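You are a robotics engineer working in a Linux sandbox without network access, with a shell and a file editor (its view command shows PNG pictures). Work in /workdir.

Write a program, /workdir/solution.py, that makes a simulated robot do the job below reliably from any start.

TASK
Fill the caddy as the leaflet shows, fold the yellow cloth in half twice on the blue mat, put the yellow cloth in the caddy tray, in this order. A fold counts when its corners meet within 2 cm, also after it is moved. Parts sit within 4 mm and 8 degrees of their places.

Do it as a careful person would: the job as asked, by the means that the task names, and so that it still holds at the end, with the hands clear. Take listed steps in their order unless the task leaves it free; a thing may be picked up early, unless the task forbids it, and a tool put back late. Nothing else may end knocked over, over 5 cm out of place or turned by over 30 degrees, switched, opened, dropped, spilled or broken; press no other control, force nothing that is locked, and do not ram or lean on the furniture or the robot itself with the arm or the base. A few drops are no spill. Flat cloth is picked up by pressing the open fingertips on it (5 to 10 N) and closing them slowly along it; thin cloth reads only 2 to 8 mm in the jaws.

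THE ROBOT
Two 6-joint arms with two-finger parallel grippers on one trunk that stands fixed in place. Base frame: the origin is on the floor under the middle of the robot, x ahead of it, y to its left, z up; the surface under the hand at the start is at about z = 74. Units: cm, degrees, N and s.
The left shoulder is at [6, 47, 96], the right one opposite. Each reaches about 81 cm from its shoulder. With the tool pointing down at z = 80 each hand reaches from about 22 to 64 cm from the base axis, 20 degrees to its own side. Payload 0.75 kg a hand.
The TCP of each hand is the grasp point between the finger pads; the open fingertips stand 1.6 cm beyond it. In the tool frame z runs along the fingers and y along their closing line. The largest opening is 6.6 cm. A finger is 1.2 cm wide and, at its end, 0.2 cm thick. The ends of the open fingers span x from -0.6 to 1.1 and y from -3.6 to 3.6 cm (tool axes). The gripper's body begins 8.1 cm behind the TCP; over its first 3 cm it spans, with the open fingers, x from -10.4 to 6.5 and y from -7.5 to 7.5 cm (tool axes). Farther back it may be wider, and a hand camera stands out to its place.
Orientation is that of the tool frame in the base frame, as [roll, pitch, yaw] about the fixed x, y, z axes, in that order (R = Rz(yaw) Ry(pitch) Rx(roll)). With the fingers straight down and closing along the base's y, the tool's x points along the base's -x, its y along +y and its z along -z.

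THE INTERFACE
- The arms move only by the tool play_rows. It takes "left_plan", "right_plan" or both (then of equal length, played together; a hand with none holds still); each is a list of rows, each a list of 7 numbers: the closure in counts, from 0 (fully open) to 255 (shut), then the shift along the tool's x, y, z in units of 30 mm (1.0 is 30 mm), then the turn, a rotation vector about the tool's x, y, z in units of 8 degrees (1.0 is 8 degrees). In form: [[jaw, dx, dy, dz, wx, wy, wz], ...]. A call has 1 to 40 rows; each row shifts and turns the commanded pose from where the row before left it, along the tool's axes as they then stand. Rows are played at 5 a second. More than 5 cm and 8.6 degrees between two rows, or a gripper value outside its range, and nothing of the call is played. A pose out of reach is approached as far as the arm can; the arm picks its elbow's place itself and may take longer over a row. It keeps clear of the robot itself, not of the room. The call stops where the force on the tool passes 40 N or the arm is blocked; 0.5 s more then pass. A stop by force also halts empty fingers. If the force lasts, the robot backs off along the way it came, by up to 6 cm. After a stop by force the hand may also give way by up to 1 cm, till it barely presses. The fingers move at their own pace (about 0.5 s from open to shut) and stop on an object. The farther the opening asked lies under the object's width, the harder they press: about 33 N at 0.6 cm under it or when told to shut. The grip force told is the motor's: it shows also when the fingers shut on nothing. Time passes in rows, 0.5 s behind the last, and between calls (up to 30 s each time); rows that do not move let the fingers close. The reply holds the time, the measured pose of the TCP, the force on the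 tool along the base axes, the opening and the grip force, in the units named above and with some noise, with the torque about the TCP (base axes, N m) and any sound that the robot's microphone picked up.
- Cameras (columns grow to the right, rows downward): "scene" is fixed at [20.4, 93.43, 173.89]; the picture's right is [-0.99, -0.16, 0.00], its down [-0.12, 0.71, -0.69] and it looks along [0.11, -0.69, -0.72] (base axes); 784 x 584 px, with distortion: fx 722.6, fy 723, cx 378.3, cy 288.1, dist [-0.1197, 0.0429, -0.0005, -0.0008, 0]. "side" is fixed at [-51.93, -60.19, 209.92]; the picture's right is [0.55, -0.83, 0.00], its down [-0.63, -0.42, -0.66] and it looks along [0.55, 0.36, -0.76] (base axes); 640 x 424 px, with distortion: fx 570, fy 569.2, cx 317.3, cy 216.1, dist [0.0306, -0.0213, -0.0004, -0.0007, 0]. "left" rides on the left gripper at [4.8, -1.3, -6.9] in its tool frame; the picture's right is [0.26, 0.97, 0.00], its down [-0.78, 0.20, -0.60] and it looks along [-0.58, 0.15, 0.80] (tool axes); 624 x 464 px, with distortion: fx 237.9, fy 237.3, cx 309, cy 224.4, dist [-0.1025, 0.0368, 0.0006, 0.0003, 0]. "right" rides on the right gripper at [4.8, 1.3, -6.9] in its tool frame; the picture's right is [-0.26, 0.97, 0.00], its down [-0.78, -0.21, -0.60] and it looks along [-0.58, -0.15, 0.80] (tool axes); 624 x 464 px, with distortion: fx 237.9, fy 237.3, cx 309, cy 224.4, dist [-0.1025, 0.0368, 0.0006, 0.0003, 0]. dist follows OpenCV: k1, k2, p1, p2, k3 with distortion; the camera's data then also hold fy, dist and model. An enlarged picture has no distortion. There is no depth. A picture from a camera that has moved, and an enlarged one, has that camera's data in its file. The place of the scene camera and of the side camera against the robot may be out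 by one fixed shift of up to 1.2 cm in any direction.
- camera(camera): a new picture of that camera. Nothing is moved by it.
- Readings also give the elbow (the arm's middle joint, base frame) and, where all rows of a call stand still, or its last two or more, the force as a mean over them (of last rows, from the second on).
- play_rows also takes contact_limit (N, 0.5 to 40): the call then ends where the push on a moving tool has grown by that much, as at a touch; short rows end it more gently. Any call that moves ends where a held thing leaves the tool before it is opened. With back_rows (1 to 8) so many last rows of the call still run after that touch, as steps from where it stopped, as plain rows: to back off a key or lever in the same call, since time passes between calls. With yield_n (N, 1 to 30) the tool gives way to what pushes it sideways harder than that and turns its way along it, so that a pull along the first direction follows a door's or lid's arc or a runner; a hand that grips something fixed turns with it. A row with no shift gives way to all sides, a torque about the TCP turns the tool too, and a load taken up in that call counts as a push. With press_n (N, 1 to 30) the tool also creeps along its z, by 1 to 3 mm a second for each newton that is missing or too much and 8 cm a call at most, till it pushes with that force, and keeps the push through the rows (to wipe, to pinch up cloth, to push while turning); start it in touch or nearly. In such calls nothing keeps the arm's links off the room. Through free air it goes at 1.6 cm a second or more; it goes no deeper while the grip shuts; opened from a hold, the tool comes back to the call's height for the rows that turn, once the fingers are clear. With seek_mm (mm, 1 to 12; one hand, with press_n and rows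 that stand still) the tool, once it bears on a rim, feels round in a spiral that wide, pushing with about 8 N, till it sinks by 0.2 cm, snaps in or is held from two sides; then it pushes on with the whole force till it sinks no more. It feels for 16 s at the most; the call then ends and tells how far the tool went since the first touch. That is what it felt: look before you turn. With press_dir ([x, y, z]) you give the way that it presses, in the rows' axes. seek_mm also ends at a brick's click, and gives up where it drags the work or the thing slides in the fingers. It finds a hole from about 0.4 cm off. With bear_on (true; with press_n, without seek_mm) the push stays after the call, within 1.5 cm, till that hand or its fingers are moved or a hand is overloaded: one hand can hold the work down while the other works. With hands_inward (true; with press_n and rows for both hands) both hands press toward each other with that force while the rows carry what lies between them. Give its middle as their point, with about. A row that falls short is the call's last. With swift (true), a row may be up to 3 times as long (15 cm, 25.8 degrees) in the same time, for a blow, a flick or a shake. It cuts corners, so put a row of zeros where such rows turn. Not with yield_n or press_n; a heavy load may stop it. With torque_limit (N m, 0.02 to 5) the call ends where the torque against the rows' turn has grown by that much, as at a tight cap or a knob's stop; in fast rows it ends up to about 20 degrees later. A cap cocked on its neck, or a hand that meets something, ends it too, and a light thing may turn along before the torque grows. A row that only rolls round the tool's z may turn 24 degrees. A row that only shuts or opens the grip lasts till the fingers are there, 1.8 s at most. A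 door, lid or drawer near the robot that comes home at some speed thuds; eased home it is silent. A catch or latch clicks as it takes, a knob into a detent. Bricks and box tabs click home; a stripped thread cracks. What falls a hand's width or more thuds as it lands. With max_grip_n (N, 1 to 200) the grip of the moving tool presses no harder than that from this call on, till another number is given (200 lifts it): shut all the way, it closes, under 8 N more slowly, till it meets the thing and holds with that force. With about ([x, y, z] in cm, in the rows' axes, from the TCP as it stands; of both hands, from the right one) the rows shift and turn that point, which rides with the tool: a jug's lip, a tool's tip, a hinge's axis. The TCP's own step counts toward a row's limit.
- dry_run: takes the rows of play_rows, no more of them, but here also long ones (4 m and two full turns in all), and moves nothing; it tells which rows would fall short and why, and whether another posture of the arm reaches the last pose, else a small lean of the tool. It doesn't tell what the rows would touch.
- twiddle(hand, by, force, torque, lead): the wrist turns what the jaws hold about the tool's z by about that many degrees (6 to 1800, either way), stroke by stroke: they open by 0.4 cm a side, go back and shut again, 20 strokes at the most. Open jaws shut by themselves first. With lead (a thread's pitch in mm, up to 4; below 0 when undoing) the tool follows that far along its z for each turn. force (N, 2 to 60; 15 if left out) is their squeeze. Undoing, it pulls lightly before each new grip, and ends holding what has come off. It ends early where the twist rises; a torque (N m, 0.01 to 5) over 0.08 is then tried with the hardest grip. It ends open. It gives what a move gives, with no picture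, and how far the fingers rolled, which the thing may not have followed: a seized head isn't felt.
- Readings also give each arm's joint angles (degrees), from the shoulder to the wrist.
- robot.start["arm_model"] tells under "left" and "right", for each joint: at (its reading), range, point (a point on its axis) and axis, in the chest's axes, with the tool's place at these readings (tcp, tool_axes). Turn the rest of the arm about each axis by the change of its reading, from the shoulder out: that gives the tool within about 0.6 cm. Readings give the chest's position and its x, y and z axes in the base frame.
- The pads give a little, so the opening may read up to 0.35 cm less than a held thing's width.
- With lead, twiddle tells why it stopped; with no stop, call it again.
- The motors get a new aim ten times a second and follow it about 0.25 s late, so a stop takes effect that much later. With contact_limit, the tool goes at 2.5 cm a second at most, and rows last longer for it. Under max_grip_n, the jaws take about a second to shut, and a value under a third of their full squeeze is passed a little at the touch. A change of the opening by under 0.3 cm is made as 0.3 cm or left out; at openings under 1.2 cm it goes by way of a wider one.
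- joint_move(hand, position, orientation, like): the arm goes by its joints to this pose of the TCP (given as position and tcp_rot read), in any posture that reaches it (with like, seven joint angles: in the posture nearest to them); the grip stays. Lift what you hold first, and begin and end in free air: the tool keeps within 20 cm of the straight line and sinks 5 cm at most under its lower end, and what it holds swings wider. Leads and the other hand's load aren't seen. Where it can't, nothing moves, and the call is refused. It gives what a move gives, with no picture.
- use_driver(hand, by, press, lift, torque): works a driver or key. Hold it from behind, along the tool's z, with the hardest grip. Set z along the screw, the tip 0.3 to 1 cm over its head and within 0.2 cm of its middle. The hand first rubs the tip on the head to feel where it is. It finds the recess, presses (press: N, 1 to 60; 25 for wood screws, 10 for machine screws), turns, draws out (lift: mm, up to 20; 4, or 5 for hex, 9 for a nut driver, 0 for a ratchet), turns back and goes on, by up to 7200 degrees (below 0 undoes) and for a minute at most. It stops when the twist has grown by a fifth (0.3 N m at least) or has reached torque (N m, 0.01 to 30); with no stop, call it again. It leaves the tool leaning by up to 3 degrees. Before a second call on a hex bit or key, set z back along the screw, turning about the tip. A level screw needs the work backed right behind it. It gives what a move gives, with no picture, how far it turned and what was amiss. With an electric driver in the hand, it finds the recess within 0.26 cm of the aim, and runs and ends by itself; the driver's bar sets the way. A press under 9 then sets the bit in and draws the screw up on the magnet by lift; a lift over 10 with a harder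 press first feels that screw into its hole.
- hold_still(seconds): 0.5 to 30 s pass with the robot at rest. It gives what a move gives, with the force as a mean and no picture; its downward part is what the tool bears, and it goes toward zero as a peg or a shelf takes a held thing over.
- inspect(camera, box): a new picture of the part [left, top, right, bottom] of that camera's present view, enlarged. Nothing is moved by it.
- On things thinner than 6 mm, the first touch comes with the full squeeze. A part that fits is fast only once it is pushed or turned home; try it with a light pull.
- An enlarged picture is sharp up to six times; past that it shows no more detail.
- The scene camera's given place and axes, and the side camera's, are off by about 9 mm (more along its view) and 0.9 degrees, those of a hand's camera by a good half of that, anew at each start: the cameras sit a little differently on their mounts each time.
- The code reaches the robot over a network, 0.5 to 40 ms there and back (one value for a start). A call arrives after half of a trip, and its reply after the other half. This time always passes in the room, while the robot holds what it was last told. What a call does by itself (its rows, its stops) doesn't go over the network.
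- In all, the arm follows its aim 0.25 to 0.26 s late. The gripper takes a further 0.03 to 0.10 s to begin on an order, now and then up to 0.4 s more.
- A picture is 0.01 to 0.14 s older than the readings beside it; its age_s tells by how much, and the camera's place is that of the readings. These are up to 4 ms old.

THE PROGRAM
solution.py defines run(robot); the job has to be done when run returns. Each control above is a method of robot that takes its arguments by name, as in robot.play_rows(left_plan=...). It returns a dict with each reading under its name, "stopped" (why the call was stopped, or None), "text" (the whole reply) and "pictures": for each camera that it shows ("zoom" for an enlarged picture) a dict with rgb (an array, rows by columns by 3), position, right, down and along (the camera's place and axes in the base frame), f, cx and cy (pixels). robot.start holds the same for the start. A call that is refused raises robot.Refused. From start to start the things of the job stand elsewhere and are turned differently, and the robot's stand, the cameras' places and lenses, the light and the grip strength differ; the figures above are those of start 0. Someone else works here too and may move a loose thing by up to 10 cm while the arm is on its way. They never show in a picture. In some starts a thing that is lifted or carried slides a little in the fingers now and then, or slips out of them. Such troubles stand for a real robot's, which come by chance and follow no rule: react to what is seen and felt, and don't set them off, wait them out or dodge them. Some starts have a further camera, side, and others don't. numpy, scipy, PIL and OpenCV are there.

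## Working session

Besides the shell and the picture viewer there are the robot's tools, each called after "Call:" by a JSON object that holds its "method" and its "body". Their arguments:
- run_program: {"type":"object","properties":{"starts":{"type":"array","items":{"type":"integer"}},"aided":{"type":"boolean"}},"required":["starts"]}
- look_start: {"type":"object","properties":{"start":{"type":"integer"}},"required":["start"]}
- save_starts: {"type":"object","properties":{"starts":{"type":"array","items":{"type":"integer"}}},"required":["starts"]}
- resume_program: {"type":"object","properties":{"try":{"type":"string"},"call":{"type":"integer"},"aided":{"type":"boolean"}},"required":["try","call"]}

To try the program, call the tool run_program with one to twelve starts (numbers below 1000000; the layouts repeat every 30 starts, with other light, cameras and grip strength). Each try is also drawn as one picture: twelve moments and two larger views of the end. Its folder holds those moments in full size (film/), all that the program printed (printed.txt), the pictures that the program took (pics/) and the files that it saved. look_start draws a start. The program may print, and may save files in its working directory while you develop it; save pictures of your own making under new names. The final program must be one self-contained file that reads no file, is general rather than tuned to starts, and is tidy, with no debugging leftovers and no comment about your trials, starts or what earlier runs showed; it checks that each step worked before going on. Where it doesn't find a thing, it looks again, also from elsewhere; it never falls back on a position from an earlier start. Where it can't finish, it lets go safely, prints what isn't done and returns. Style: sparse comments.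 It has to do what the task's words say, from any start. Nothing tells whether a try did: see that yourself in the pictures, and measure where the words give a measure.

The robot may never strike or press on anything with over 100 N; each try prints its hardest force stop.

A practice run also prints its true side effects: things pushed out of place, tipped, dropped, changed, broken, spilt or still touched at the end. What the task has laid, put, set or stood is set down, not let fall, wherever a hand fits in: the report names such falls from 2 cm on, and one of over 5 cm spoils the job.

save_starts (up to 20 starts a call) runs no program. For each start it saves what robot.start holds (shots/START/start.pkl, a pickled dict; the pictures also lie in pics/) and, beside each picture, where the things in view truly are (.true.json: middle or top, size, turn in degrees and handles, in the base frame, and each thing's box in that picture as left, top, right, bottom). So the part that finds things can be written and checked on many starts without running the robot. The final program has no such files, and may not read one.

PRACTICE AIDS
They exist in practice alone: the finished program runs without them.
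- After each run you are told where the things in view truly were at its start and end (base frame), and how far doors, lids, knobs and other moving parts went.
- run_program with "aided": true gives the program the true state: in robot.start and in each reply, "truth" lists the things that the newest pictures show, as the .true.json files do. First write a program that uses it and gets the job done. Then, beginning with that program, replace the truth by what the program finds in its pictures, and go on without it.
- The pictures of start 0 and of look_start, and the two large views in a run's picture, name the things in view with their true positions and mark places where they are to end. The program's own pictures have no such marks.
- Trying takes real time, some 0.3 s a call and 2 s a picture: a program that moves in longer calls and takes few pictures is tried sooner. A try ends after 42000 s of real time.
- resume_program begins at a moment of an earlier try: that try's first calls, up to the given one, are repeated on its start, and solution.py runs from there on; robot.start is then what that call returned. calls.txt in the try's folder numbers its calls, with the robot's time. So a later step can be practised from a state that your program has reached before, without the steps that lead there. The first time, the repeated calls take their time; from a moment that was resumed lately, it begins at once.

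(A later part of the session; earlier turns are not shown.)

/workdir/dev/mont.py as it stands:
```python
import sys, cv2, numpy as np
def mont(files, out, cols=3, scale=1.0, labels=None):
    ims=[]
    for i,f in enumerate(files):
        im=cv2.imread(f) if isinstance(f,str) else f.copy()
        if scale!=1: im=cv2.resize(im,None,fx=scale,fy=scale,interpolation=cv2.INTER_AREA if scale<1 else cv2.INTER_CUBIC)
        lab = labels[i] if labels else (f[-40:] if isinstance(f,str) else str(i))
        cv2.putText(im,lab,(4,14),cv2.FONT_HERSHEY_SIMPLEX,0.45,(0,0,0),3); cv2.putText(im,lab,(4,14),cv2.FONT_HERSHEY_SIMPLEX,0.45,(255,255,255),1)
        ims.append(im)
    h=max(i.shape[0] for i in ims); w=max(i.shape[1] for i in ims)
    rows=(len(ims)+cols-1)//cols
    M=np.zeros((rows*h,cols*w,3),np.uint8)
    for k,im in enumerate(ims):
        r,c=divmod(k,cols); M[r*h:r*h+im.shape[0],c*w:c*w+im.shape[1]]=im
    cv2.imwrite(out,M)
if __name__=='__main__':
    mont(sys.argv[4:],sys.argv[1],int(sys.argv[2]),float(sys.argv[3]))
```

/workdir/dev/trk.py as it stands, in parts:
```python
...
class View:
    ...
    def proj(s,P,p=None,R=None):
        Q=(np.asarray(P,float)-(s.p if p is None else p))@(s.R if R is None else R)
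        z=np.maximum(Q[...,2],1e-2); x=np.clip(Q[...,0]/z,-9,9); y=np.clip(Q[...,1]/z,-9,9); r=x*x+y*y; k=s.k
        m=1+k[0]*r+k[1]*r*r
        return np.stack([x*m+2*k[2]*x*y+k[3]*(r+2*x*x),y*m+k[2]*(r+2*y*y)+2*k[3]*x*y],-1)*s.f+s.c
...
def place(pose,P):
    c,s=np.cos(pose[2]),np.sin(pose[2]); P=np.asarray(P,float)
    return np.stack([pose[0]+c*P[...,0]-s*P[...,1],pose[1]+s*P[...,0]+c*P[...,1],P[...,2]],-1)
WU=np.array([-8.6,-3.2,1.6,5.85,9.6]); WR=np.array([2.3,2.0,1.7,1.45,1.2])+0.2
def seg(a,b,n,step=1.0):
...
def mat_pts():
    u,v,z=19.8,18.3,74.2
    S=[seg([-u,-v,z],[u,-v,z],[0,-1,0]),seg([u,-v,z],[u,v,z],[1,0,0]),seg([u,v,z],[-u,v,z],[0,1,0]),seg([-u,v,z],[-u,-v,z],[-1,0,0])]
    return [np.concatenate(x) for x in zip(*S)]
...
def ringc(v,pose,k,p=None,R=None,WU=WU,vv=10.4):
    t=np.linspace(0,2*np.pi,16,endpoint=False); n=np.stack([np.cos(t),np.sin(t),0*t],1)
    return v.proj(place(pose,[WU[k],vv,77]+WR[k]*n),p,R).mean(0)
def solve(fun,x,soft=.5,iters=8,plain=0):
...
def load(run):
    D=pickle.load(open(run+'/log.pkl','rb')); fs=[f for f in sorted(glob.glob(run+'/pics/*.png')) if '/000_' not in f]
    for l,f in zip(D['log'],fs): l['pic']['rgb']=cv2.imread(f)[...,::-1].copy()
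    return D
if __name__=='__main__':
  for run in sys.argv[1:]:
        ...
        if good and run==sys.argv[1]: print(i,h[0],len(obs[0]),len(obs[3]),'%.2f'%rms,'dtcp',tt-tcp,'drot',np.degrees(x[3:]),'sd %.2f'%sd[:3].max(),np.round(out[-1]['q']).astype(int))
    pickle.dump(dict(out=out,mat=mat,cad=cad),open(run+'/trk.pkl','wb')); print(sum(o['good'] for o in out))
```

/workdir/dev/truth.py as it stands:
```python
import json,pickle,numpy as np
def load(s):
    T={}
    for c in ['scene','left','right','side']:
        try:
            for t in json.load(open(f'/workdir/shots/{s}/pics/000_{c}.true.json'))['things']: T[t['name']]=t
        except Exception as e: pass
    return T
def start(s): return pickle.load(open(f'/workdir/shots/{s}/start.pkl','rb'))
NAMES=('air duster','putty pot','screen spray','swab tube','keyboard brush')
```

```bash
cd /workdir; cat > dev/kin.py <<'E'
import sys; sys.path.insert(0,'dev')
from trk import *
import truth as TR
AM=TR.start(0)['arm_model']; J=[0,1,3,4,5,6]
def fk(h,q):
    m=AM[h]; R=np.eye(3); t=np.zeros(3); A=[];Pp=[]
    for j in J:
        a=R@np.array(m['axis'][j]); p=R@(np.array(m['point'][j])+[0,0,96])+t; A.append(a);Pp.append(p)
        D=Ro.from_rotvec(a*np.radians(q[j]-m['at'][j])).as_matrix(); R=D@R; t=D@(t-p)+p
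    return np.array(A),np.array(Pp),R@(np.array(m['tcp'])+[0,0,96])+t,R@np.array(m['tool_axes']).T
def grav(A,P,tcp):
    M=[(.8,(P[1]+P[2])/2,1),(.5,(P[2]+P[3])/2,2),(.5,(P[3]+P[4])/2,3),(.9,P[4]+.5*(tcp-P[4]),4)]
    return np.array([sum(m*np.cross(c-P[j],[0,0,-.0981])@A[j] for m,c,k in M if k>=j) for j in range(6)])
def bend(o,d):
    R=np.eye(3); t=np.zeros(3); Ds=Ro.from_rotvec(o['A']*d[:,None]).as_matrix()
    for j in range(5,-1,-1): D=Ds[j]; R=D@R; t=D@(t-o['P'][j])+o['P'][j]
    return R,t
def prep(run):
    D=pickle.load(open(run+'/trk.pkl','rb')); prev={}
    for o in D['out']:
        o['A'],o['P'],tcp,Rt=fk(o['h'],o['q']); o['g']=grav(o['A'],o['P'],tcp); o['Rt']=Ro.from_euler('xyz',o['rot'],degrees=True).as_matrix()
        q=np.array(o['q'])[J]; o['s']=np.sign(q-prev.get(o['h'],q)); prev[o['h']]=q
        o['v']=View(dict(o['pic'],rgb=np.zeros((4,4,3),'u1')))
    return D
def fit(D,h,use,geo=False):
    O=[o for o in D['out'] if o['h']==h and o['good']]
    names=dict(off=6,mount=6,g=6,back=6,world=6,base=3,geo=9)
    sig=dict(off=3,mount=1,g=2,back=1,world=.1,base=1,geo=1)
    def un(x):
        P={};i=0
        for k,n in names.items():
            if k in use: P[k]=x[i:i+n]; i+=n
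            else: P[k]=np.zeros(n)
        return P
    def res(x,per=False):
        P=un(x); out=[]; sc=np.array([1,1,np.radians(3)]); mat=D['mat']+P['world'][:3]*sc; cad=D['cad']+P['world'][3:]*sc; G=P['geo']
        for o in O:
            R,t=bend(o,np.radians(P['off']+P['g']*o['g']+P['back']*o['s']))
            Rc=R@o['R0']@Ro.from_rotvec(np.radians(P['mount'][3:])).as_matrix(); pc=R@(o['p0']+o['Rt']@P['mount'][:3])+t+P['base']
            Pm,uv,n,rings=o['obs']; v=o['v']; Pm=Pm*[1+G[0]/19.8,1+G[1]/18.3,1]+[0,0,G[8]]
            out.append(np.r_[((v.proj(place(mat,Pm),pc,Rc)-uv)*n).sum(1),np.ravel([2*(ringc(v,cad,k,pc,Rc,WU+G[2:7],10.4+G[7])-c) for k,c in rings])])
        if per: return out
        return np.concatenate(out+[P[k]/sig[k] for k in names if k in use])
    n=sum(names[k] for k in use); x,r,H=solve(res,np.zeros(n),plain=n)
    return un(x),np.sqrt(np.mean(r[:-n]**2)),[np.sqrt(np.mean(e**2)) for e in res(x,True)]
if __name__=='__main__':
  for run in sys.argv[1:]:
    D=prep(run)
    for h in ('right','left'):
        print(run,h,end=' ')
        for use in (['off','mount','world','geo'],['off','mount','world','geo','back'],['off','mount','world','geo','g'],['off','mount','world','geo','g','back','base'],['off','mount','world','geo','g','back']):
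            P,rms,per=fit(D,h,use); print('%.2f'%rms,end=' ')
        print(); print('   ',{k:P[k] for k in use if k!='world'}.__repr__().replace('array','').replace(' ',''))
E
time python3 dev/kin.py runs/007_start{9,0,3}
```

```text
runs/007_start9 right 0.36 0.32 0.29 0.26 0.28 
    {'off':([-1.51,-0.48,1.4,4.95,-0.08,-3.1]),'mount':([0.1,0.39,0.2,0.17,0.4,-0.12]),'geo':([0.08,0.19,-0.21,-0.21,-0.21,-0.17,-0.13,-0.15,-0.13]),'g':([0.,0.04,-0.27,-0.18,0.11,0.]),'back':([-0.01,0.02,0.01,0.01,0.,0.03])}
runs/007_start9 left 0.31 0.30 0.28 0.26 0.27 
    {'off':([0.41,0.14,0.29,-0.77,-1.94,-2.46]),'mount':([-0.68,0.27,1.16,-0.37,-0.38,0.53]),'geo':([0.17,0.13,0.04,0.09,0.11,0.18,0.25,0.29,-0.03]),'g':([0.,0.01,0.01,-0.32,-0.27,0.]),'back':([-0.,0.01,0.,-0.01,0.,-0.01])}
runs/007_start0 right 0.23 0.22 0.21 0.15 0.19 
    {'off':([0.07,-0.5,0.6,1.15,-2.22,4.86]),'mount':([0.18,0.11,-0.26,-0.24,-0.3,0.59]),'geo':([0.08,0.13,-0.26,-0.26,-0.28,-0.25,-0.21,0.31,-0.05]),'g':([0.,0.03,-0.04,0.,-0.04,0.]),'back':([-0.,0.01,-0.01,-0.01,-0.02,0.03])}
runs/007_start0 left 0.18 0.17 0.16 0.15 0.15 
    {'off':([0.48,0.33,-0.2,-1.53,0.05,0.6]),'mount':([-0.48,-0.02,0.12,0.71,-0.64,-0.33]),'geo':([0.17,0.18,-0.,0.01,-0.,0.08,0.1,-0.09,-0.03]),'g':([0.,-0.03,0.05,0.1,-0.1,0.]),'back':([0.,-0.01,-0.01,0.01,-0.01,-0.01])}
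runs/007_start3 right 0.23 0.20 0.21 0.16 0.19 
    {'off':([-0.01,0.05,1.36,-1.54,2.06,0.05]),'mount':([-0.17,-0.15,-1.02,-0.1,-0.15,-0.13]),'geo':([0.37,0.29,0.36,0.39,0.38,0.46,0.51,-0.43,-0.14]),'g':([0.,0.,-0.27,0.12,0.12,0.]),'back':([0.,-0.01,-0.02,0.03,-0.01,-0.04])}
runs/007_start3 left 0.18 0.17 0.18 0.17 0.18 
    {'off':([1.33,-0.18,0.54,-3.23,-1.43,1.11]),'mount':([-0.87,0.73,0.86,0.08,0.03,-0.34]),'geo':([0.19,0.18,0.12,0.11,0.13,0.19,0.25,0.03,-0.06]),'g':([0.,0.,-0.06,0.16,0.08,0.]),'back':([0.01,0.,0.,0.01,-0.,0.])}
real	0m20.451s
user	0m32.088s
sys	0m0.046s
```

```bash
cd /workdir; sed -i 's/u,v,z=19.8,18.3,74.2/u,v,z=20,18.5,74.15/; s/WU=np.array(\[-8.6,-3.2,1.6,5.85,9.6\]); WR=np.array(\[2.3,2.0,1.7,1.45,1.2\])/WU=np.array([-8.6,-3.2,1.6,5.9,9.7]); WR=np.array([2.3,2.0,1.7,1.5,1.2])/' dev/trk.py; python3 dev/trk.py runs/007_start{9,0,3} | grep -v dtcp
cat > dev/kin2.py <<'E'
from kin import *
names=dict(off=6,mount=6,g=6,back=6,sg=6,base=3,tilt=2,link=3,f=1)
sig=dict(off=3,mount=np.array([1,1,1,.5,.5,.5]),g=2,back=1,sg=1,base=1,tilt=1,link=.5,f=1)
def fit(D,use):
    O=[o for o in D['out'] if o['good']]; n1=sum(names[k] for k in use)
    def un(x):
        P={};i=0
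        for k,n in names.items():
            if k in use: P[k]=x[i:i+n]; i+=n
            else: P[k]=np.zeros(n)
        return P
    def res(x,per=False):
        PP=dict(right=un(x[6:6+n1]),left=un(x[6+n1:])); out=[]; sc=np.array([1,1,np.radians(3)]); mat=D['mat']+x[:3]*sc; cad=D['cad']+x[3:6]*sc
        for o in O:
            P=PP[o['h']]
            R,t=bend(o,np.radians(P['off']+P['g']*o['g']+P['back']*o['s']+P['sg']*np.tanh(o['g']/.1)*[0,0,0,1,1,0]))
            L=np.array([o['P'][2]-o['P'][1],o['P'][4]-o['P'][2]]); t=t+P['link'][:2]@L/30+P['link'][2]*o['A'][1]
            Rc=R@o['R0']@Ro.from_rotvec(np.radians(P['mount'][3:])).as_matrix(); pc=R@(o['p0']+o['Rt']@P['mount'][:3])+t+P['base']
            B=Ro.from_rotvec(np.radians([*P['tilt'],0])).as_matrix(); Rc=B@Rc; pc=B@(pc-o['P'][1])+o['P'][1]
            Pm,uv,n,rings=o['obs']; v=o['v']; v.f=np.array([o['pic']['f'],o['pic']['fy']])+P['f']
            out.append(np.r_[((v.proj(place(mat,Pm),pc,Rc)-uv)*n).sum(1),np.ravel([2*(ringc(v,cad,k,pc,Rc)-c) for k,c in rings])])
        if per: return out
        return np.concatenate(out+[x[:6]/.04]+[P[k]/sig[k] for P in PP.values() for k in names if k in use])
    n=6+2*n1; x,r,H=solve(res,np.zeros(n),plain=n,iters=4)
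    return un(x[6:6+n1]),un(x[6+n1:]),np.sqrt(np.mean(np.minimum(r[:-n]**2,1)))
if __name__=='__main__':
  for run in sys.argv[1:]:
    D=prep(run)
    for extra in ([],['g'],['sg'],['base'],['link'],['tilt'],['f'],['g','sg'],['g','sg','base','tilt','link','f']):
        a,b,rms=fit(D,['off','mount']+extra)
        print(run[-6:],extra,'%.3f'%rms,*[f'{k} {a[k]} {b[k]}' for k in (extra or ['mount'])])
E
cd /workdir; time PYTHONPATH=dev OMP_NUM_THREADS=1 python3 dev/kin2.py runs/007_start{9,0,3}
F=""; for s in 0 3 9; do f=($(ls runs/007_start$s/pics/*.png | grep -v /000_)); F="$F ${f[48]} ${f[50]} ${f[53]} ${f[57]}"; done; python3 dev/mont.py view/a.png 4 0.7 $F
```

```text
runs/007_start9 -98.13010235415601
38
runs/007_start0 -99.75277827687529
41
runs/007_start3 -86.69284613524837
36Traceback (most recent call last):
  File "/workdir/dev/kin2.py", line 1, in <module>
    from kin import *
  File "/workdir/dev/kin.py", line 2, in <module>
    from trk import *
  File "/workdir/dev/trk.py", line 1, in <module>
    import numpy as np, cv2, pickle, glob, sys
ModuleNotFoundError: No module named 'cv2'

real	0m0.091s
user	0m0.081s
sys	0m0.008s
```

View /workdir/view/a.png

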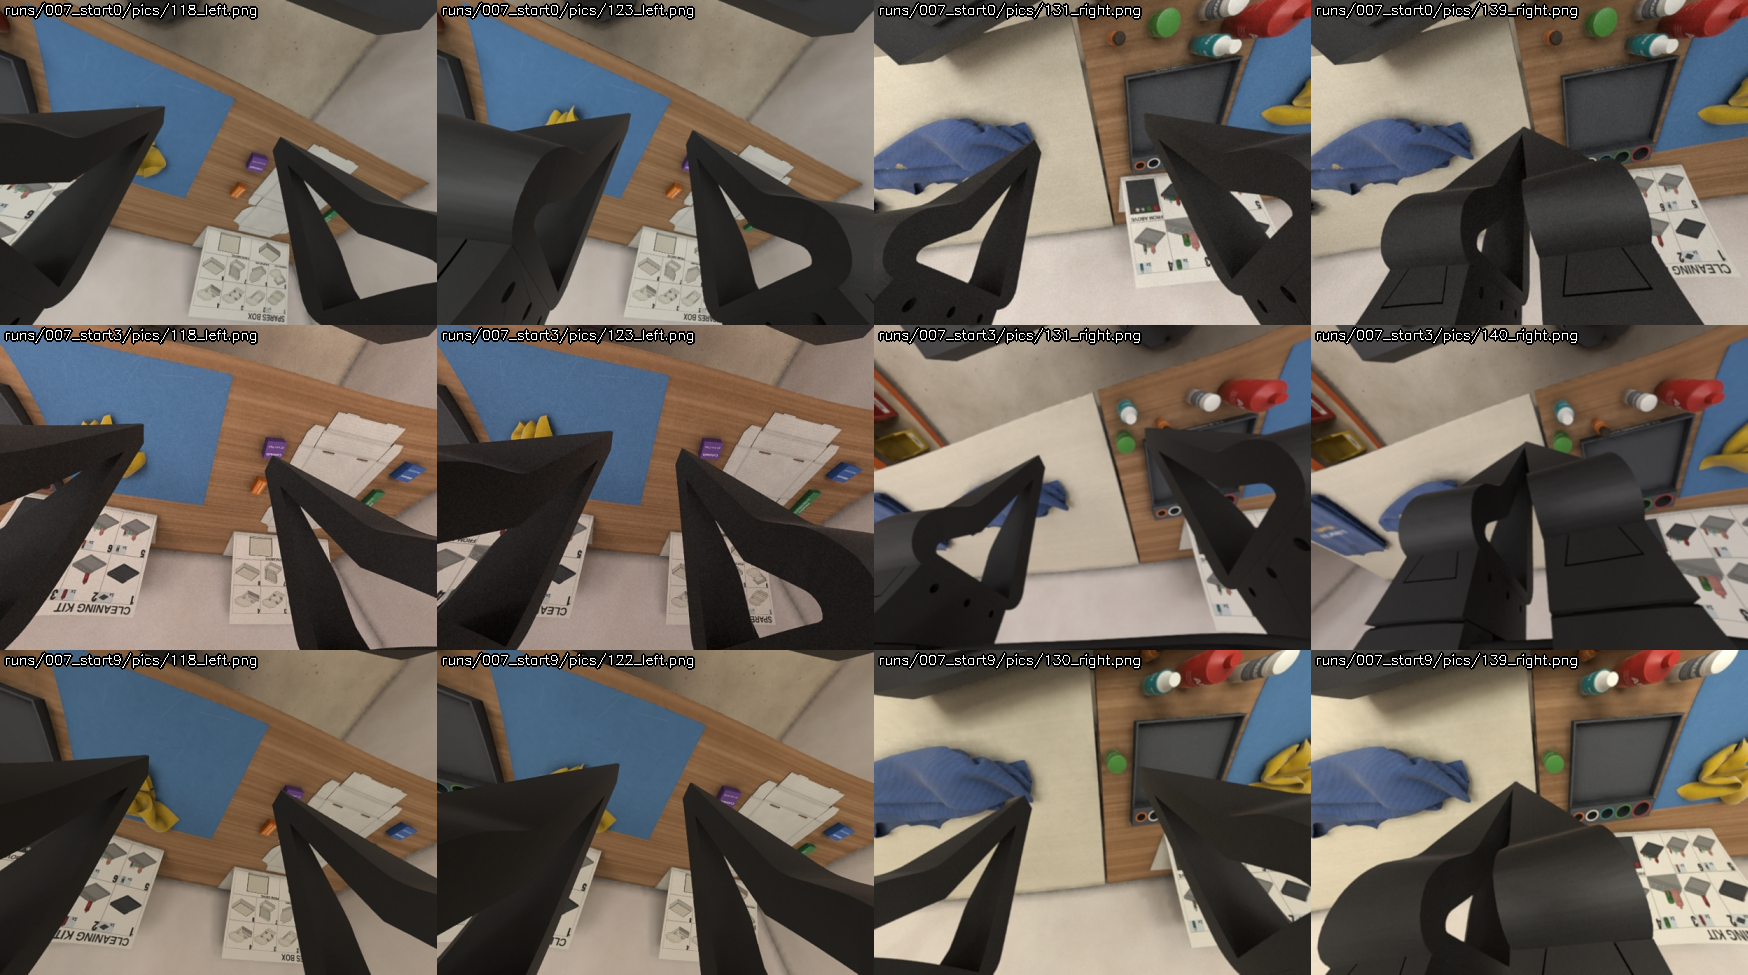

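```bash
cd /workdir && ls && ls dev runs && cat dev/lib0.py
```

```text
dev
pics
runs
shots
solution.py
start0
view
dev:
e1.py
e2.py
e3.py
kin.py
kin2.py
lib0.py
meas1.py
mont.py
trk.py
truth.py

runs:
003_start2
004_start2
005_start0
005_start2
005_start3
005_start5
006_start0
006_start3
006_start9
007_start0
007_start3
007_start9
import numpy as np, time, cv2, pickle
from scipy.spatial.transform import Rotation as Ro
np.set_printoptions(precision=2,suppress=True,linewidth=200)
def rpy(a): return Ro.from_euler('xyz',a,degrees=True).as_matrix()
def down(yaw=0,tilt=0,roll=0):
    return Ro.from_euler('z',yaw,degrees=True).as_matrix()@Ro.from_euler('y',-tilt,degrees=True).as_matrix()@np.diag([-1.,1,-1])@Ro.from_euler('z',roll,degrees=True).as_matrix()
class Arm:
    def __init__(s,robot,name):
        s.robot=robot; s.name=name; s.r=robot.start; s.sync(); s.jaw=0 if s.r[name+'_finger_gap']>3 else 255
    def sync(s):
        s.p,s.R=s.read()
    def read(s):
        return np.array(s.r[s.name+'_position']),rpy(s.r[s.name+'_tcp_rot'])
    def rows(s,p,R=None,step=3.,turn=7.,n=None,jaw=None):
        R=s.R if R is None else R; p=np.array(p,float)
        w=Ro.from_matrix(s.R.T@R).as_rotvec(); d=p-s.p
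        n=n or max(1,int(np.ceil(max(np.linalg.norm(d)/step,np.degrees(np.linalg.norm(w))/turn))))
        out=[]; j0=s.jaw; j1=j0 if jaw is None else jaw
        for i in range(n):
            out.append([float(j0+(j1-j0)*(i+1)/n),*map(float,s.R.T@d/n/3),*map(float,np.degrees(w)/n/8)])
            s.R=s.R@Ro.from_rotvec(w/n).as_matrix()
        s.p=p; s.jaw=j1
        return out
    def still(s,n): return [[float(s.jaw),0,0,0,0,0,0]]*n
    def play(s,rows,**k):
        for i in range(0,len(rows),40):
            s.r=s.robot.play_rows(**{s.name+'_plan':rows[i:i+40]},**k)
            if s.r['stopped']: print('STOP',s.r['stopped']); break
        return s.r
    def go(s,p,R=None,step=3.,turn=7.,n=None,jaw=None,wait=0,**k):
        return s.play(s.rows(p,R,step,turn,n,jaw)+s.still(wait),**k)
    def rep(s,tag=''):
        p,R=s.read()
        print(tag,s.name,'t',s.r['time'],'cmd',s.p,'read',p,'d',p-s.p,'dr',np.degrees(Ro.from_matrix(R@s.R.T).as_rotvec()),'F',s.r[s.name+'_force'],'gap',s.r[s.name+'_finger_gap'],s.r[s.name+'_grasp_force'],'q',s.r[s.name+'_joint angles'])
def truth(r): return {t['name']:t for t in r['truth']}
```

```bash
cd /workdir && cat dev/trk.py dev/kin.py dev/kin2.py dev/truth.py dev/mont.py dev/e3.py
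```

```text
import numpy as np, cv2, pickle, glob, sys
from scipy.spatial.transform import Rotation as Ro
from scipy.optimize import least_squares
from scipy.ndimage import map_coordinates, uniform_filter1d
np.set_printoptions(precision=2,suppress=True,linewidth=200)
class View:
    def __init__(s,pic):
        s.rgb=pic['rgb']; s.p=np.array(pic['position'],float); s.R=np.array([pic['right'],pic['down'],pic['along']],float).T
        s.R=Ro.from_matrix(s.R).as_matrix(); s.f=np.array([pic['f'],pic.get('fy',pic['f'])]); s.c=np.array([pic['cx'],pic['cy']]); s.k=np.array(pic.get('dist',[0]*5),float)
        g=np.log(cv2.GaussianBlur(s.rgb.astype('f4'),(0,0),0.7)+8); s.a=g[...,0]-g[...,1]; s.b=g[...,2]-g[...,1]; s.h,s.w=s.a.shape
    def proj(s,P,p=None,R=None):
        Q=(np.asarray(P,float)-(s.p if p is None else p))@(s.R if R is None else R)
        z=np.maximum(Q[...,2],1e-2); x=np.clip(Q[...,0]/z,-9,9); y=np.clip(Q[...,1]/z,-9,9); r=x*x+y*y; k=s.k
        m=1+k[0]*r+k[1]*r*r
        return np.stack([x*m+2*k[2]*x*y+k[3]*(r+2*x*x),y*m+k[2]*(r+2*y*y)+2*k[3]*x*y],-1)*s.f+s.c
def samp(im,uv): return cv2.remap(im,uv[...,0].astype('f4'),uv[...,1].astype('f4'),cv2.INTER_LINEAR,borderMode=cv2.BORDER_CONSTANT)
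def place(pose,P):
    c,s=np.cos(pose[2]),np.sin(pose[2]); P=np.asarray(P,float)
    return np.stack([pose[0]+c*P[...,0]-s*P[...,1],pose[1]+s*P[...,0]+c*P[...,1],P[...,2]],-1)
WU=np.array([-8.6,-3.2,1.6,5.9,9.7]); WR=np.array([2.3,2.0,1.7,1.5,1.2])+0.2
def seg(a,b,n,step=1.0):
    a,b=np.array(a,float),np.array(b,float); k=int(np.linalg.norm(b-a)/step); t=(np.arange(k)+.5)/k
    return a+t[:,None]*(b-a),np.tile((b-a)/np.linalg.norm(b-a),(k,1)),np.tile(np.array(n,float),(k,1))
def mat_pts():
    u,v,z=20,18.5,74.15
    S=[seg([-u,-v,z],[u,-v,z],[0,-1,0]),seg([u,-v,z],[u,v,z],[1,0,0]),seg([u,v,z],[-u,v,z],[0,1,0]),seg([-u,v,z],[-u,-v,z],[-1,0,0])]
    return [np.concatenate(x) for x in zip(*S)]
def ring_pts():
    t=np.linspace(0,2*np.pi,16,endpoint=False); n=np.stack([np.cos(t),np.sin(t),0*t],1); T=np.stack([-np.sin(t),np.cos(t),0*t],1)
    return np.concatenate([[u,10.4,77]+r*n for u,r in zip(WU,WR)]),np.tile(T,(5,1)),np.tile(n,(5,1))
def normals(v,pose,P,T,N):
    uv=v.proj(place(pose,P)); t=v.proj(place(pose,P+.02*T))-uv; o=v.proj(place(pose,P+.02*N))-uv
    n=np.stack([t[:,1],-t[:,0]],1); n/=np.linalg.norm(n,axis=1,keepdims=True)+1e-12; sc=(n*o).sum(1); n*=np.sign(sc)[:,None]
    return uv,n,np.abs(sc)/.02
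def find_mat(v,pose,rng):
    P,T,N=mat_pts(); uv,n,sc=normals(v,pose,P,T,N)
    d=np.arange(-rng-5,rng+5.1,.5); S=uv[:,None]+d[None,:,None]*n[:,None]
    blue=samp((v.b-v.a>.35).astype('f4'),S); wood=samp(((v.a>.12)&(v.b<-.1)&(v.b>-.7)&(v.a+v.b>-.35)&(v.a<.6)).astype('f4'),S)
    sc_=np.roll(uniform_filter1d(blue,5,axis=1),7,1)*np.roll(uniform_filter1d(wood,5,axis=1),-7,1); sc_[:,:10]=0; sc_[:,-10:]=0
    rgb=v.rgb.astype('f4'); F=samp(rgb[...,0]-rgb[...,2],S); g=np.maximum(np.gradient(F,axis=1),0)
    j=((sc_>.9)*g).argmax(1); i=np.arange(len(j)); ok=sc_[i,j]>.9
    w=g**2*(np.abs(d[None]-d[j][:,None])<=2.5); off=(w*d).sum(1)/(w.sum(1)+1e-9)
    return P[ok],(uv+off[:,None]*n)[ok],n[ok]
def find_rings(v,pose,rng):
    P,T,N=ring_pts(); uv,n,sc=normals(v,pose,P,T,N)
    rgb=v.rgb.astype('f4'); W=np.array([[1,-.5,-.5],[-.3,1,-.7],[-1,.5,.5],[.2,.2,.2],[.8,0,-.8]],'f4')
    out=[]
    for k in range(5):
        F=rgb@W[k]; s=slice(16*k,16*k+16); u=uv[s]
        if (u<3).any() or (u[:,0]>v.w-4).any() or (u[:,1]>v.h-4).any(): continue
        cen=u.mean(0); e=np.sqrt(2*np.linalg.eigvalsh(np.cov(u.T)))
        if e[0]<3.5: continue
        g=np.arange(-rng,rng+.01,.25); D=np.stack(np.meshgrid(g,g),-1).reshape(-1,2)
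        on=samp(F,u[None]+D[:,None]); inn=samp(F,(cen+(u-cen)*.4)[None]+D[:,None])
        q=np.sqrt(np.maximum(on-inn.mean(1,keepdims=True),0)).mean(1); b=q.argmax()
        c=on[b]-inn[b].mean()
        if c.min()>max(6,.3*np.median(c)) and np.abs(D[b]).max()<rng: out.append((k,cen+D[b]))
    return out
def ringc(v,pose,k,p=None,R=None,WU=WU,vv=10.4):
    t=np.linspace(0,2*np.pi,16,endpoint=False); n=np.stack([np.cos(t),np.sin(t),0*t],1)
    return v.proj(place(pose,[WU[k],vv,77]+WR[k]*n),p,R).mean(0)
def solve(fun,x,soft=.5,iters=8,plain=0):
    x=np.array(x,float)
    for _ in range(iters):
        r=fun(x); J=np.stack([(fun(x+1e-4*e)-r)/1e-4 for e in np.eye(len(x))],1); dx=np.zeros(len(x))
        for k in range(4):
            e=r+J@dx; sc=max(soft,1.5*np.median(np.abs(e[:len(e)-plain]))) if len(e)>plain else 1
            w=1/(1+(e/sc)**2); w[len(w)-plain:]=1; H=J.T@(w[:,None]*J); dx=-np.linalg.solve(H,J.T@(w*r))
        x+=dx
        if np.abs(J@dx).max()<.01: break
    return x,fun(x),H
def track(v,mat,cad,p0,R0):
    x=np.r_[v.p-p0,Ro.from_matrix(v.R@R0.T).as_rotvec()]
    for rng in (30,12,5,4):
        P,uv,n=find_mat(v,mat,rng); rings=find_rings(v,cad,min(rng,14)); Pw=place(mat,P)
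        def res(x):
            p=p0+x[:3]; R=Ro.from_rotvec(x[3:]).as_matrix()@R0
            return np.r_[((v.proj(Pw,p,R)-uv)*n).sum(1),np.ravel([2*(ringc(v,cad,k,p,R)-c) for k,c in rings]),x[:3]/3,x[3:]/.15]
        x,fun,H=solve(res,x,plain=6); v.p=p0+x[:3]; v.R=Ro.from_rotvec(x[3:]).as_matrix()@R0
    C=np.linalg.inv(H)
    return x,(P,uv,n,rings),np.sqrt(np.mean(fun**2)),np.sqrt(np.diag(C))*.4
def load(run):
    D=pickle.load(open(run+'/log.pkl','rb')); fs=[f for f in sorted(glob.glob(run+'/pics/*.png')) if '/000_' not in f]
    for l,f in zip(D['log'],fs): l['pic']['rgb']=cv2.imread(f)[...,::-1].copy()
    return D
if __name__=='__main__':
  for run in sys.argv[1:]:
    D=load(run); T=D['T']; m=np.array(T['blue mat']['top'][:2]); c=np.array(T['caddy']['centre'][:2])
    yaw=np.arctan2(*(m-c)[::-1])-np.arctan2(-5,-35); mat=np.r_[m,yaw]; cad=np.r_[c,yaw]; out=[]; print(run,np.degrees(yaw)-360)
    for i,l in enumerate(D['log'][:48]):
        v=View(l['pic']); p0,R0=v.p.copy(),v.R.copy()
        if out and i!=24 and last is not None: v.p=p0+R0@last[0]; v.R=R0@last[1]
        x,obs,rms,sd=track(v,mat,cad,p0,R0); h=l['hand']
        good=rms<.6 and sd[:3].max()<.2
        if i in (0,24): last=None
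        if good: last=(R0.T@(v.p-p0),R0.T@v.R)
        tcp=np.array(l['r'][h+'_position']); tt=v.p+v.R@R0.T@(tcp-p0)
        out.append(dict(h=h,q=l['r'][h+'_joint angles'],F=l['r'][h+'_force'],tq=l['r'][h+'_torque'],p0=p0,R0=R0,p=v.p,R=v.R,good=good,sd=sd,obs=obs,tcp=tcp,rot=l['r'][h+'_tcp_rot'],cmd=l['cmd'],pic={k:w for k,w in l['pic'].items() if k!='rgb'}))
        if good and run==sys.argv[1]: print(i,h[0],len(obs[0]),len(obs[3]),'%.2f'%rms,'dtcp',tt-tcp,'drot',np.degrees(x[3:]),'sd %.2f'%sd[:3].max(),np.round(out[-1]['q']).astype(int))
    pickle.dump(dict(out=out,mat=mat,cad=cad),open(run+'/trk.pkl','wb')); print(sum(o['good'] for o in out))
import sys; sys.path.insert(0,'dev')
from trk import *
import truth as TR
AM=TR.start(0)['arm_model']; J=[0,1,3,4,5,6]
def fk(h,q):
    m=AM[h]; R=np.eye(3); t=np.zeros(3); A=[];Pp=[]
    for j in J:
        a=R@np.array(m['axis'][j]); p=R@(np.array(m['point'][j])+[0,0,96])+t; A.append(a);Pp.append(p)
        D=Ro.from_rotvec(a*np.radians(q[j]-m['at'][j])).as_matrix(); R=D@R; t=D@(t-p)+p
    return np.array(A),np.array(Pp),R@(np.array(m['tcp'])+[0,0,96])+t,R@np.array(m['tool_axes']).T
def grav(A,P,tcp):
    M=[(.8,(P[1]+P[2])/2,1),(.5,(P[2]+P[3])/2,2),(.5,(P[3]+P[4])/2,3),(.9,P[4]+.5*(tcp-P[4]),4)]
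    return np.array([sum(m*np.cross(c-P[j],[0,0,-.0981])@A[j] for m,c,k in M if k>=j) for j in range(6)])
def bend(o,d):
    R=np.eye(3); t=np.zeros(3); Ds=Ro.from_rotvec(o['A']*d[:,None]).as_matrix()
    for j in range(5,-1,-1): D=Ds[j]; R=D@R; t=D@(t-o['P'][j])+o['P'][j]
    return R,t
def prep(run):
    D=pickle.load(open(run+'/trk.pkl','rb')); prev={}
    for o in D['out']:
        o['A'],o['P'],tcp,Rt=fk(o['h'],o['q']); o['g']=grav(o['A'],o['P'],tcp); o['Rt']=Ro.from_euler('xyz',o['rot'],degrees=True).as_matrix()
        q=np.array(o['q'])[J]; o['s']=np.sign(q-prev.get(o['h'],q)); prev[o['h']]=q
        o['v']=View(dict(o['pic'],rgb=np.zeros((4,4,3),'u1')))
    return D
def fit(D,h,use,geo=False):
    O=[o for o in D['out'] if o['h']==h and o['good']]
    names=dict(off=6,mount=6,g=6,back=6,world=6,base=3,geo=9)
    sig=dict(off=3,mount=1,g=2,back=1,world=.1,base=1,geo=1)
    def un(x):
        P={};i=0
        for k,n in names.items():
            if k in use: P[k]=x[i:i+n]; i+=n
            else: P[k]=np.zeros(n)
        return P
    def res(x,per=False):
        P=un(x); out=[]; sc=np.array([1,1,np.radians(3)]); mat=D['mat']+P['world'][:3]*sc; cad=D['cad']+P['world'][3:]*sc; G=P['geo']
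        for o in O:
            R,t=bend(o,np.radians(P['off']+P['g']*o['g']+P['back']*o['s']))
            Rc=R@o['R0']@Ro.from_rotvec(np.radians(P['mount'][3:])).as_matrix(); pc=R@(o['p0']+o['Rt']@P['mount'][:3])+t+P['base']
            Pm,uv,n,rings=o['obs']; v=o['v']; Pm=Pm*[1+G[0]/19.8,1+G[1]/18.3,1]+[0,0,G[8]]
            out.append(np.r_[((v.proj(place(mat,Pm),pc,Rc)-uv)*n).sum(1),np.ravel([2*(ringc(v,cad,k,pc,Rc,WU+G[2:7],10.4+G[7])-c) for k,c in rings])])
        if per: return out
        return np.concatenate(out+[P[k]/sig[k] for k in names if k in use])
    n=sum(names[k] for k in use); x,r,H=solve(res,np.zeros(n),plain=n)
    return un(x),np.sqrt(np.mean(r[:-n]**2)),[np.sqrt(np.mean(e**2)) for e in res(x,True)]
if __name__=='__main__':
  for run in sys.argv[1:]:
    D=prep(run)
    for h in ('right','left'):
        print(run,h,end=' ')
        for use in (['off','mount','world','geo'],['off','mount','world','geo','back'],['off','mount','world','geo','g'],['off','mount','world','geo','g','back','base'],['off','mount','world','geo','g','back']):
            P,rms,per=fit(D,h,use); print('%.2f'%rms,end=' ')
        print(); print('   ',{k:P[k] for k in use if k!='world'}.__repr__().replace('array','').replace(' ',''))
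from kin import *
names=dict(off=6,mount=6,g=6,back=6,sg=6,base=3,tilt=2,link=3,f=1)
sig=dict(off=3,mount=np.array([1,1,1,.5,.5,.5]),g=2,back=1,sg=1,base=1,tilt=1,link=.5,f=1)
def fit(D,use):
    O=[o for o in D['out'] if o['good']]; n1=sum(names[k] for k in use)
    def un(x):
        P={};i=0
        for k,n in names.items():
            if k in use: P[k]=x[i:i+n]; i+=n
            else: P[k]=np.zeros(n)
        return P
    def res(x,per=False):
        PP=dict(right=un(x[6:6+n1]),left=un(x[6+n1:])); out=[]; sc=np.array([1,1,np.radians(3)]); mat=D['mat']+x[:3]*sc; cad=D['cad']+x[3:6]*sc
        for o in O:
            P=PP[o['h']]
            R,t=bend(o,np.radians(P['off']+P['g']*o['g']+P['back']*o['s']+P['sg']*np.tanh(o['g']/.1)*[0,0,0,1,1,0]))
            L=np.array([o['P'][2]-o['P'][1],o['P'][4]-o['P'][2]]); t=t+P['link'][:2]@L/30+P['link'][2]*o['A'][1]
            Rc=R@o['R0']@Ro.from_rotvec(np.radians(P['mount'][3:])).as_matrix(); pc=R@(o['p0']+o['Rt']@P['mount'][:3])+t+P['base']
            B=Ro.from_rotvec(np.radians([*P['tilt'],0])).as_matrix(); Rc=B@Rc; pc=B@(pc-o['P'][1])+o['P'][1]
            Pm,uv,n,rings=o['obs']; v=o['v']; v.f=np.array([o['pic']['f'],o['pic']['fy']])+P['f']
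            out.append(np.r_[((v.proj(place(mat,Pm),pc,Rc)-uv)*n).sum(1),np.ravel([2*(ringc(v,cad,k,pc,Rc)-c) for k,c in rings])])
        if per: return out
        return np.concatenate(out+[x[:6]/.04]+[P[k]/sig[k] for P in PP.values() for k in names if k in use])
    n=6+2*n1; x,r,H=solve(res,np.zeros(n),plain=n,iters=4)
    return un(x[6:6+n1]),un(x[6+n1:]),np.sqrt(np.mean(np.minimum(r[:-n]**2,1)))
if __name__=='__main__':
  for run in sys.argv[1:]:
    D=prep(run)
    for extra in ([],['g'],['sg'],['base'],['link'],['tilt'],['f'],['g','sg'],['g','sg','base','tilt','link','f']):
        a,b,rms=fit(D,['off','mount']+extra)
        print(run[-6:],extra,'%.3f'%rms,*[f'{k} {a[k]} {b[k]}' for k in (extra or ['mount'])])
import json,pickle,numpy as np
def load(s):
    T={}
    for c in ['scene','left','right','side']:
        try:
            for t in json.load(open(f'/workdir/shots/{s}/pics/000_{c}.true.json'))['things']: T[t['name']]=t
        except Exception as e: pass
    return T
def start(s): return pickle.load(open(f'/workdir/shots/{s}/start.pkl','rb'))
NAMES=('air duster','putty pot','screen spray','swab tube','keyboard brush')
import sys, cv2, numpy as np
def mont(files, out, cols=3, scale=1.0, labels=None):
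    ims=[]
    for i,f in enumerate(files):
        im=cv2.imread(f) if isinstance(f,str) else f.copy()
        if scale!=1: im=cv2.resize(im,None,fx=scale,fy=scale,interpolation=cv2.INTER_AREA if scale<1 else cv2.INTER_CUBIC)
        lab = labels[i] if labels else (f[-40:] if isinstance(f,str) else str(i))
        cv2.putText(im,lab,(4,14),cv2.FONT_HERSHEY_SIMPLEX,0.45,(0,0,0),3); cv2.putText(im,lab,(4,14),cv2.FONT_HERSHEY_SIMPLEX,0.45,(255,255,255),1)
        ims.append(im)
    h=max(i.shape[0] for i in ims); w=max(i.shape[1] for i in ims)
    rows=(len(ims)+cols-1)//cols
    M=np.zeros((rows*h,cols*w,3),np.uint8)
    for k,im in enumerate(ims):
        r,c=divmod(k,cols); M[r*h:r*h+im.shape[0],c*w:c*w+im.shape[1]]=im
    cv2.imwrite(out,M)
if __name__=='__main__':
    mont(sys.argv[4:],sys.argv[1],int(sys.argv[2]),float(sys.argv[3]))
def run(robot):
    L=Arm(robot,'left'); R=Arm(robot,'right'); T=truth(robot.start)
    rng=np.random.default_rng(1); log=[]
    m=np.array(T['blue mat']['top']); c=np.array(T['caddy']['centre'])
    def reach(a,p,Rm):
        w=np.array(p)-20*Rm[:,2]-[6,47 if a is L else -47,96]
        return 25<np.linalg.norm(w)<58
    def shot(a):
        r=robot.camera(camera=a.name); pic={k:v for k,v in r['pictures'][a.name].items() if k!='rgb'}
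        log.append(dict(hand=a.name,pic=pic,r={k:v for k,v in a.r.items() if k not in('pictures','text')},cmd=(a.p.copy(),a.R.copy())))
    L.go([30,35,108],down(0),step=4.5)
    for a in (R,L):
        n=0
        while n<24:
            if a is R: p=[c[0]+rng.uniform(-22,6),c[1]+rng.uniform(-14,18),rng.uniform(91,106)]; yaw=rng.uniform(-10,80)
            else: p=[m[0]+rng.uniform(-16,6),m[1]+rng.uniform(-20,8),rng.uniform(90,108)]; yaw=rng.uniform(-80,10)
            tilt=rng.uniform(-25,45); Rm=down(yaw,tilt)
            if tilt>10: p[2]=min(p[2],96)
            if not reach(a,p,Rm) or p[0]<28: continue
            a.go(p,Rm,step=4.5,turn=8,wait=1); shot(a); n+=1
        if a is R: R.go([30,-35,108],down(0),step=4.5)
    for a in (L,R):
        a.go([30,35 if a is L else -35,105],down(0),step=4.5)
        for j in (0,60,120,180,255):
            a.go(a.p,jaw=j,n=1,wait=2); shot(a)
    pickle.dump(dict(log=log,T=T),open('log.pkl','wb'))
```

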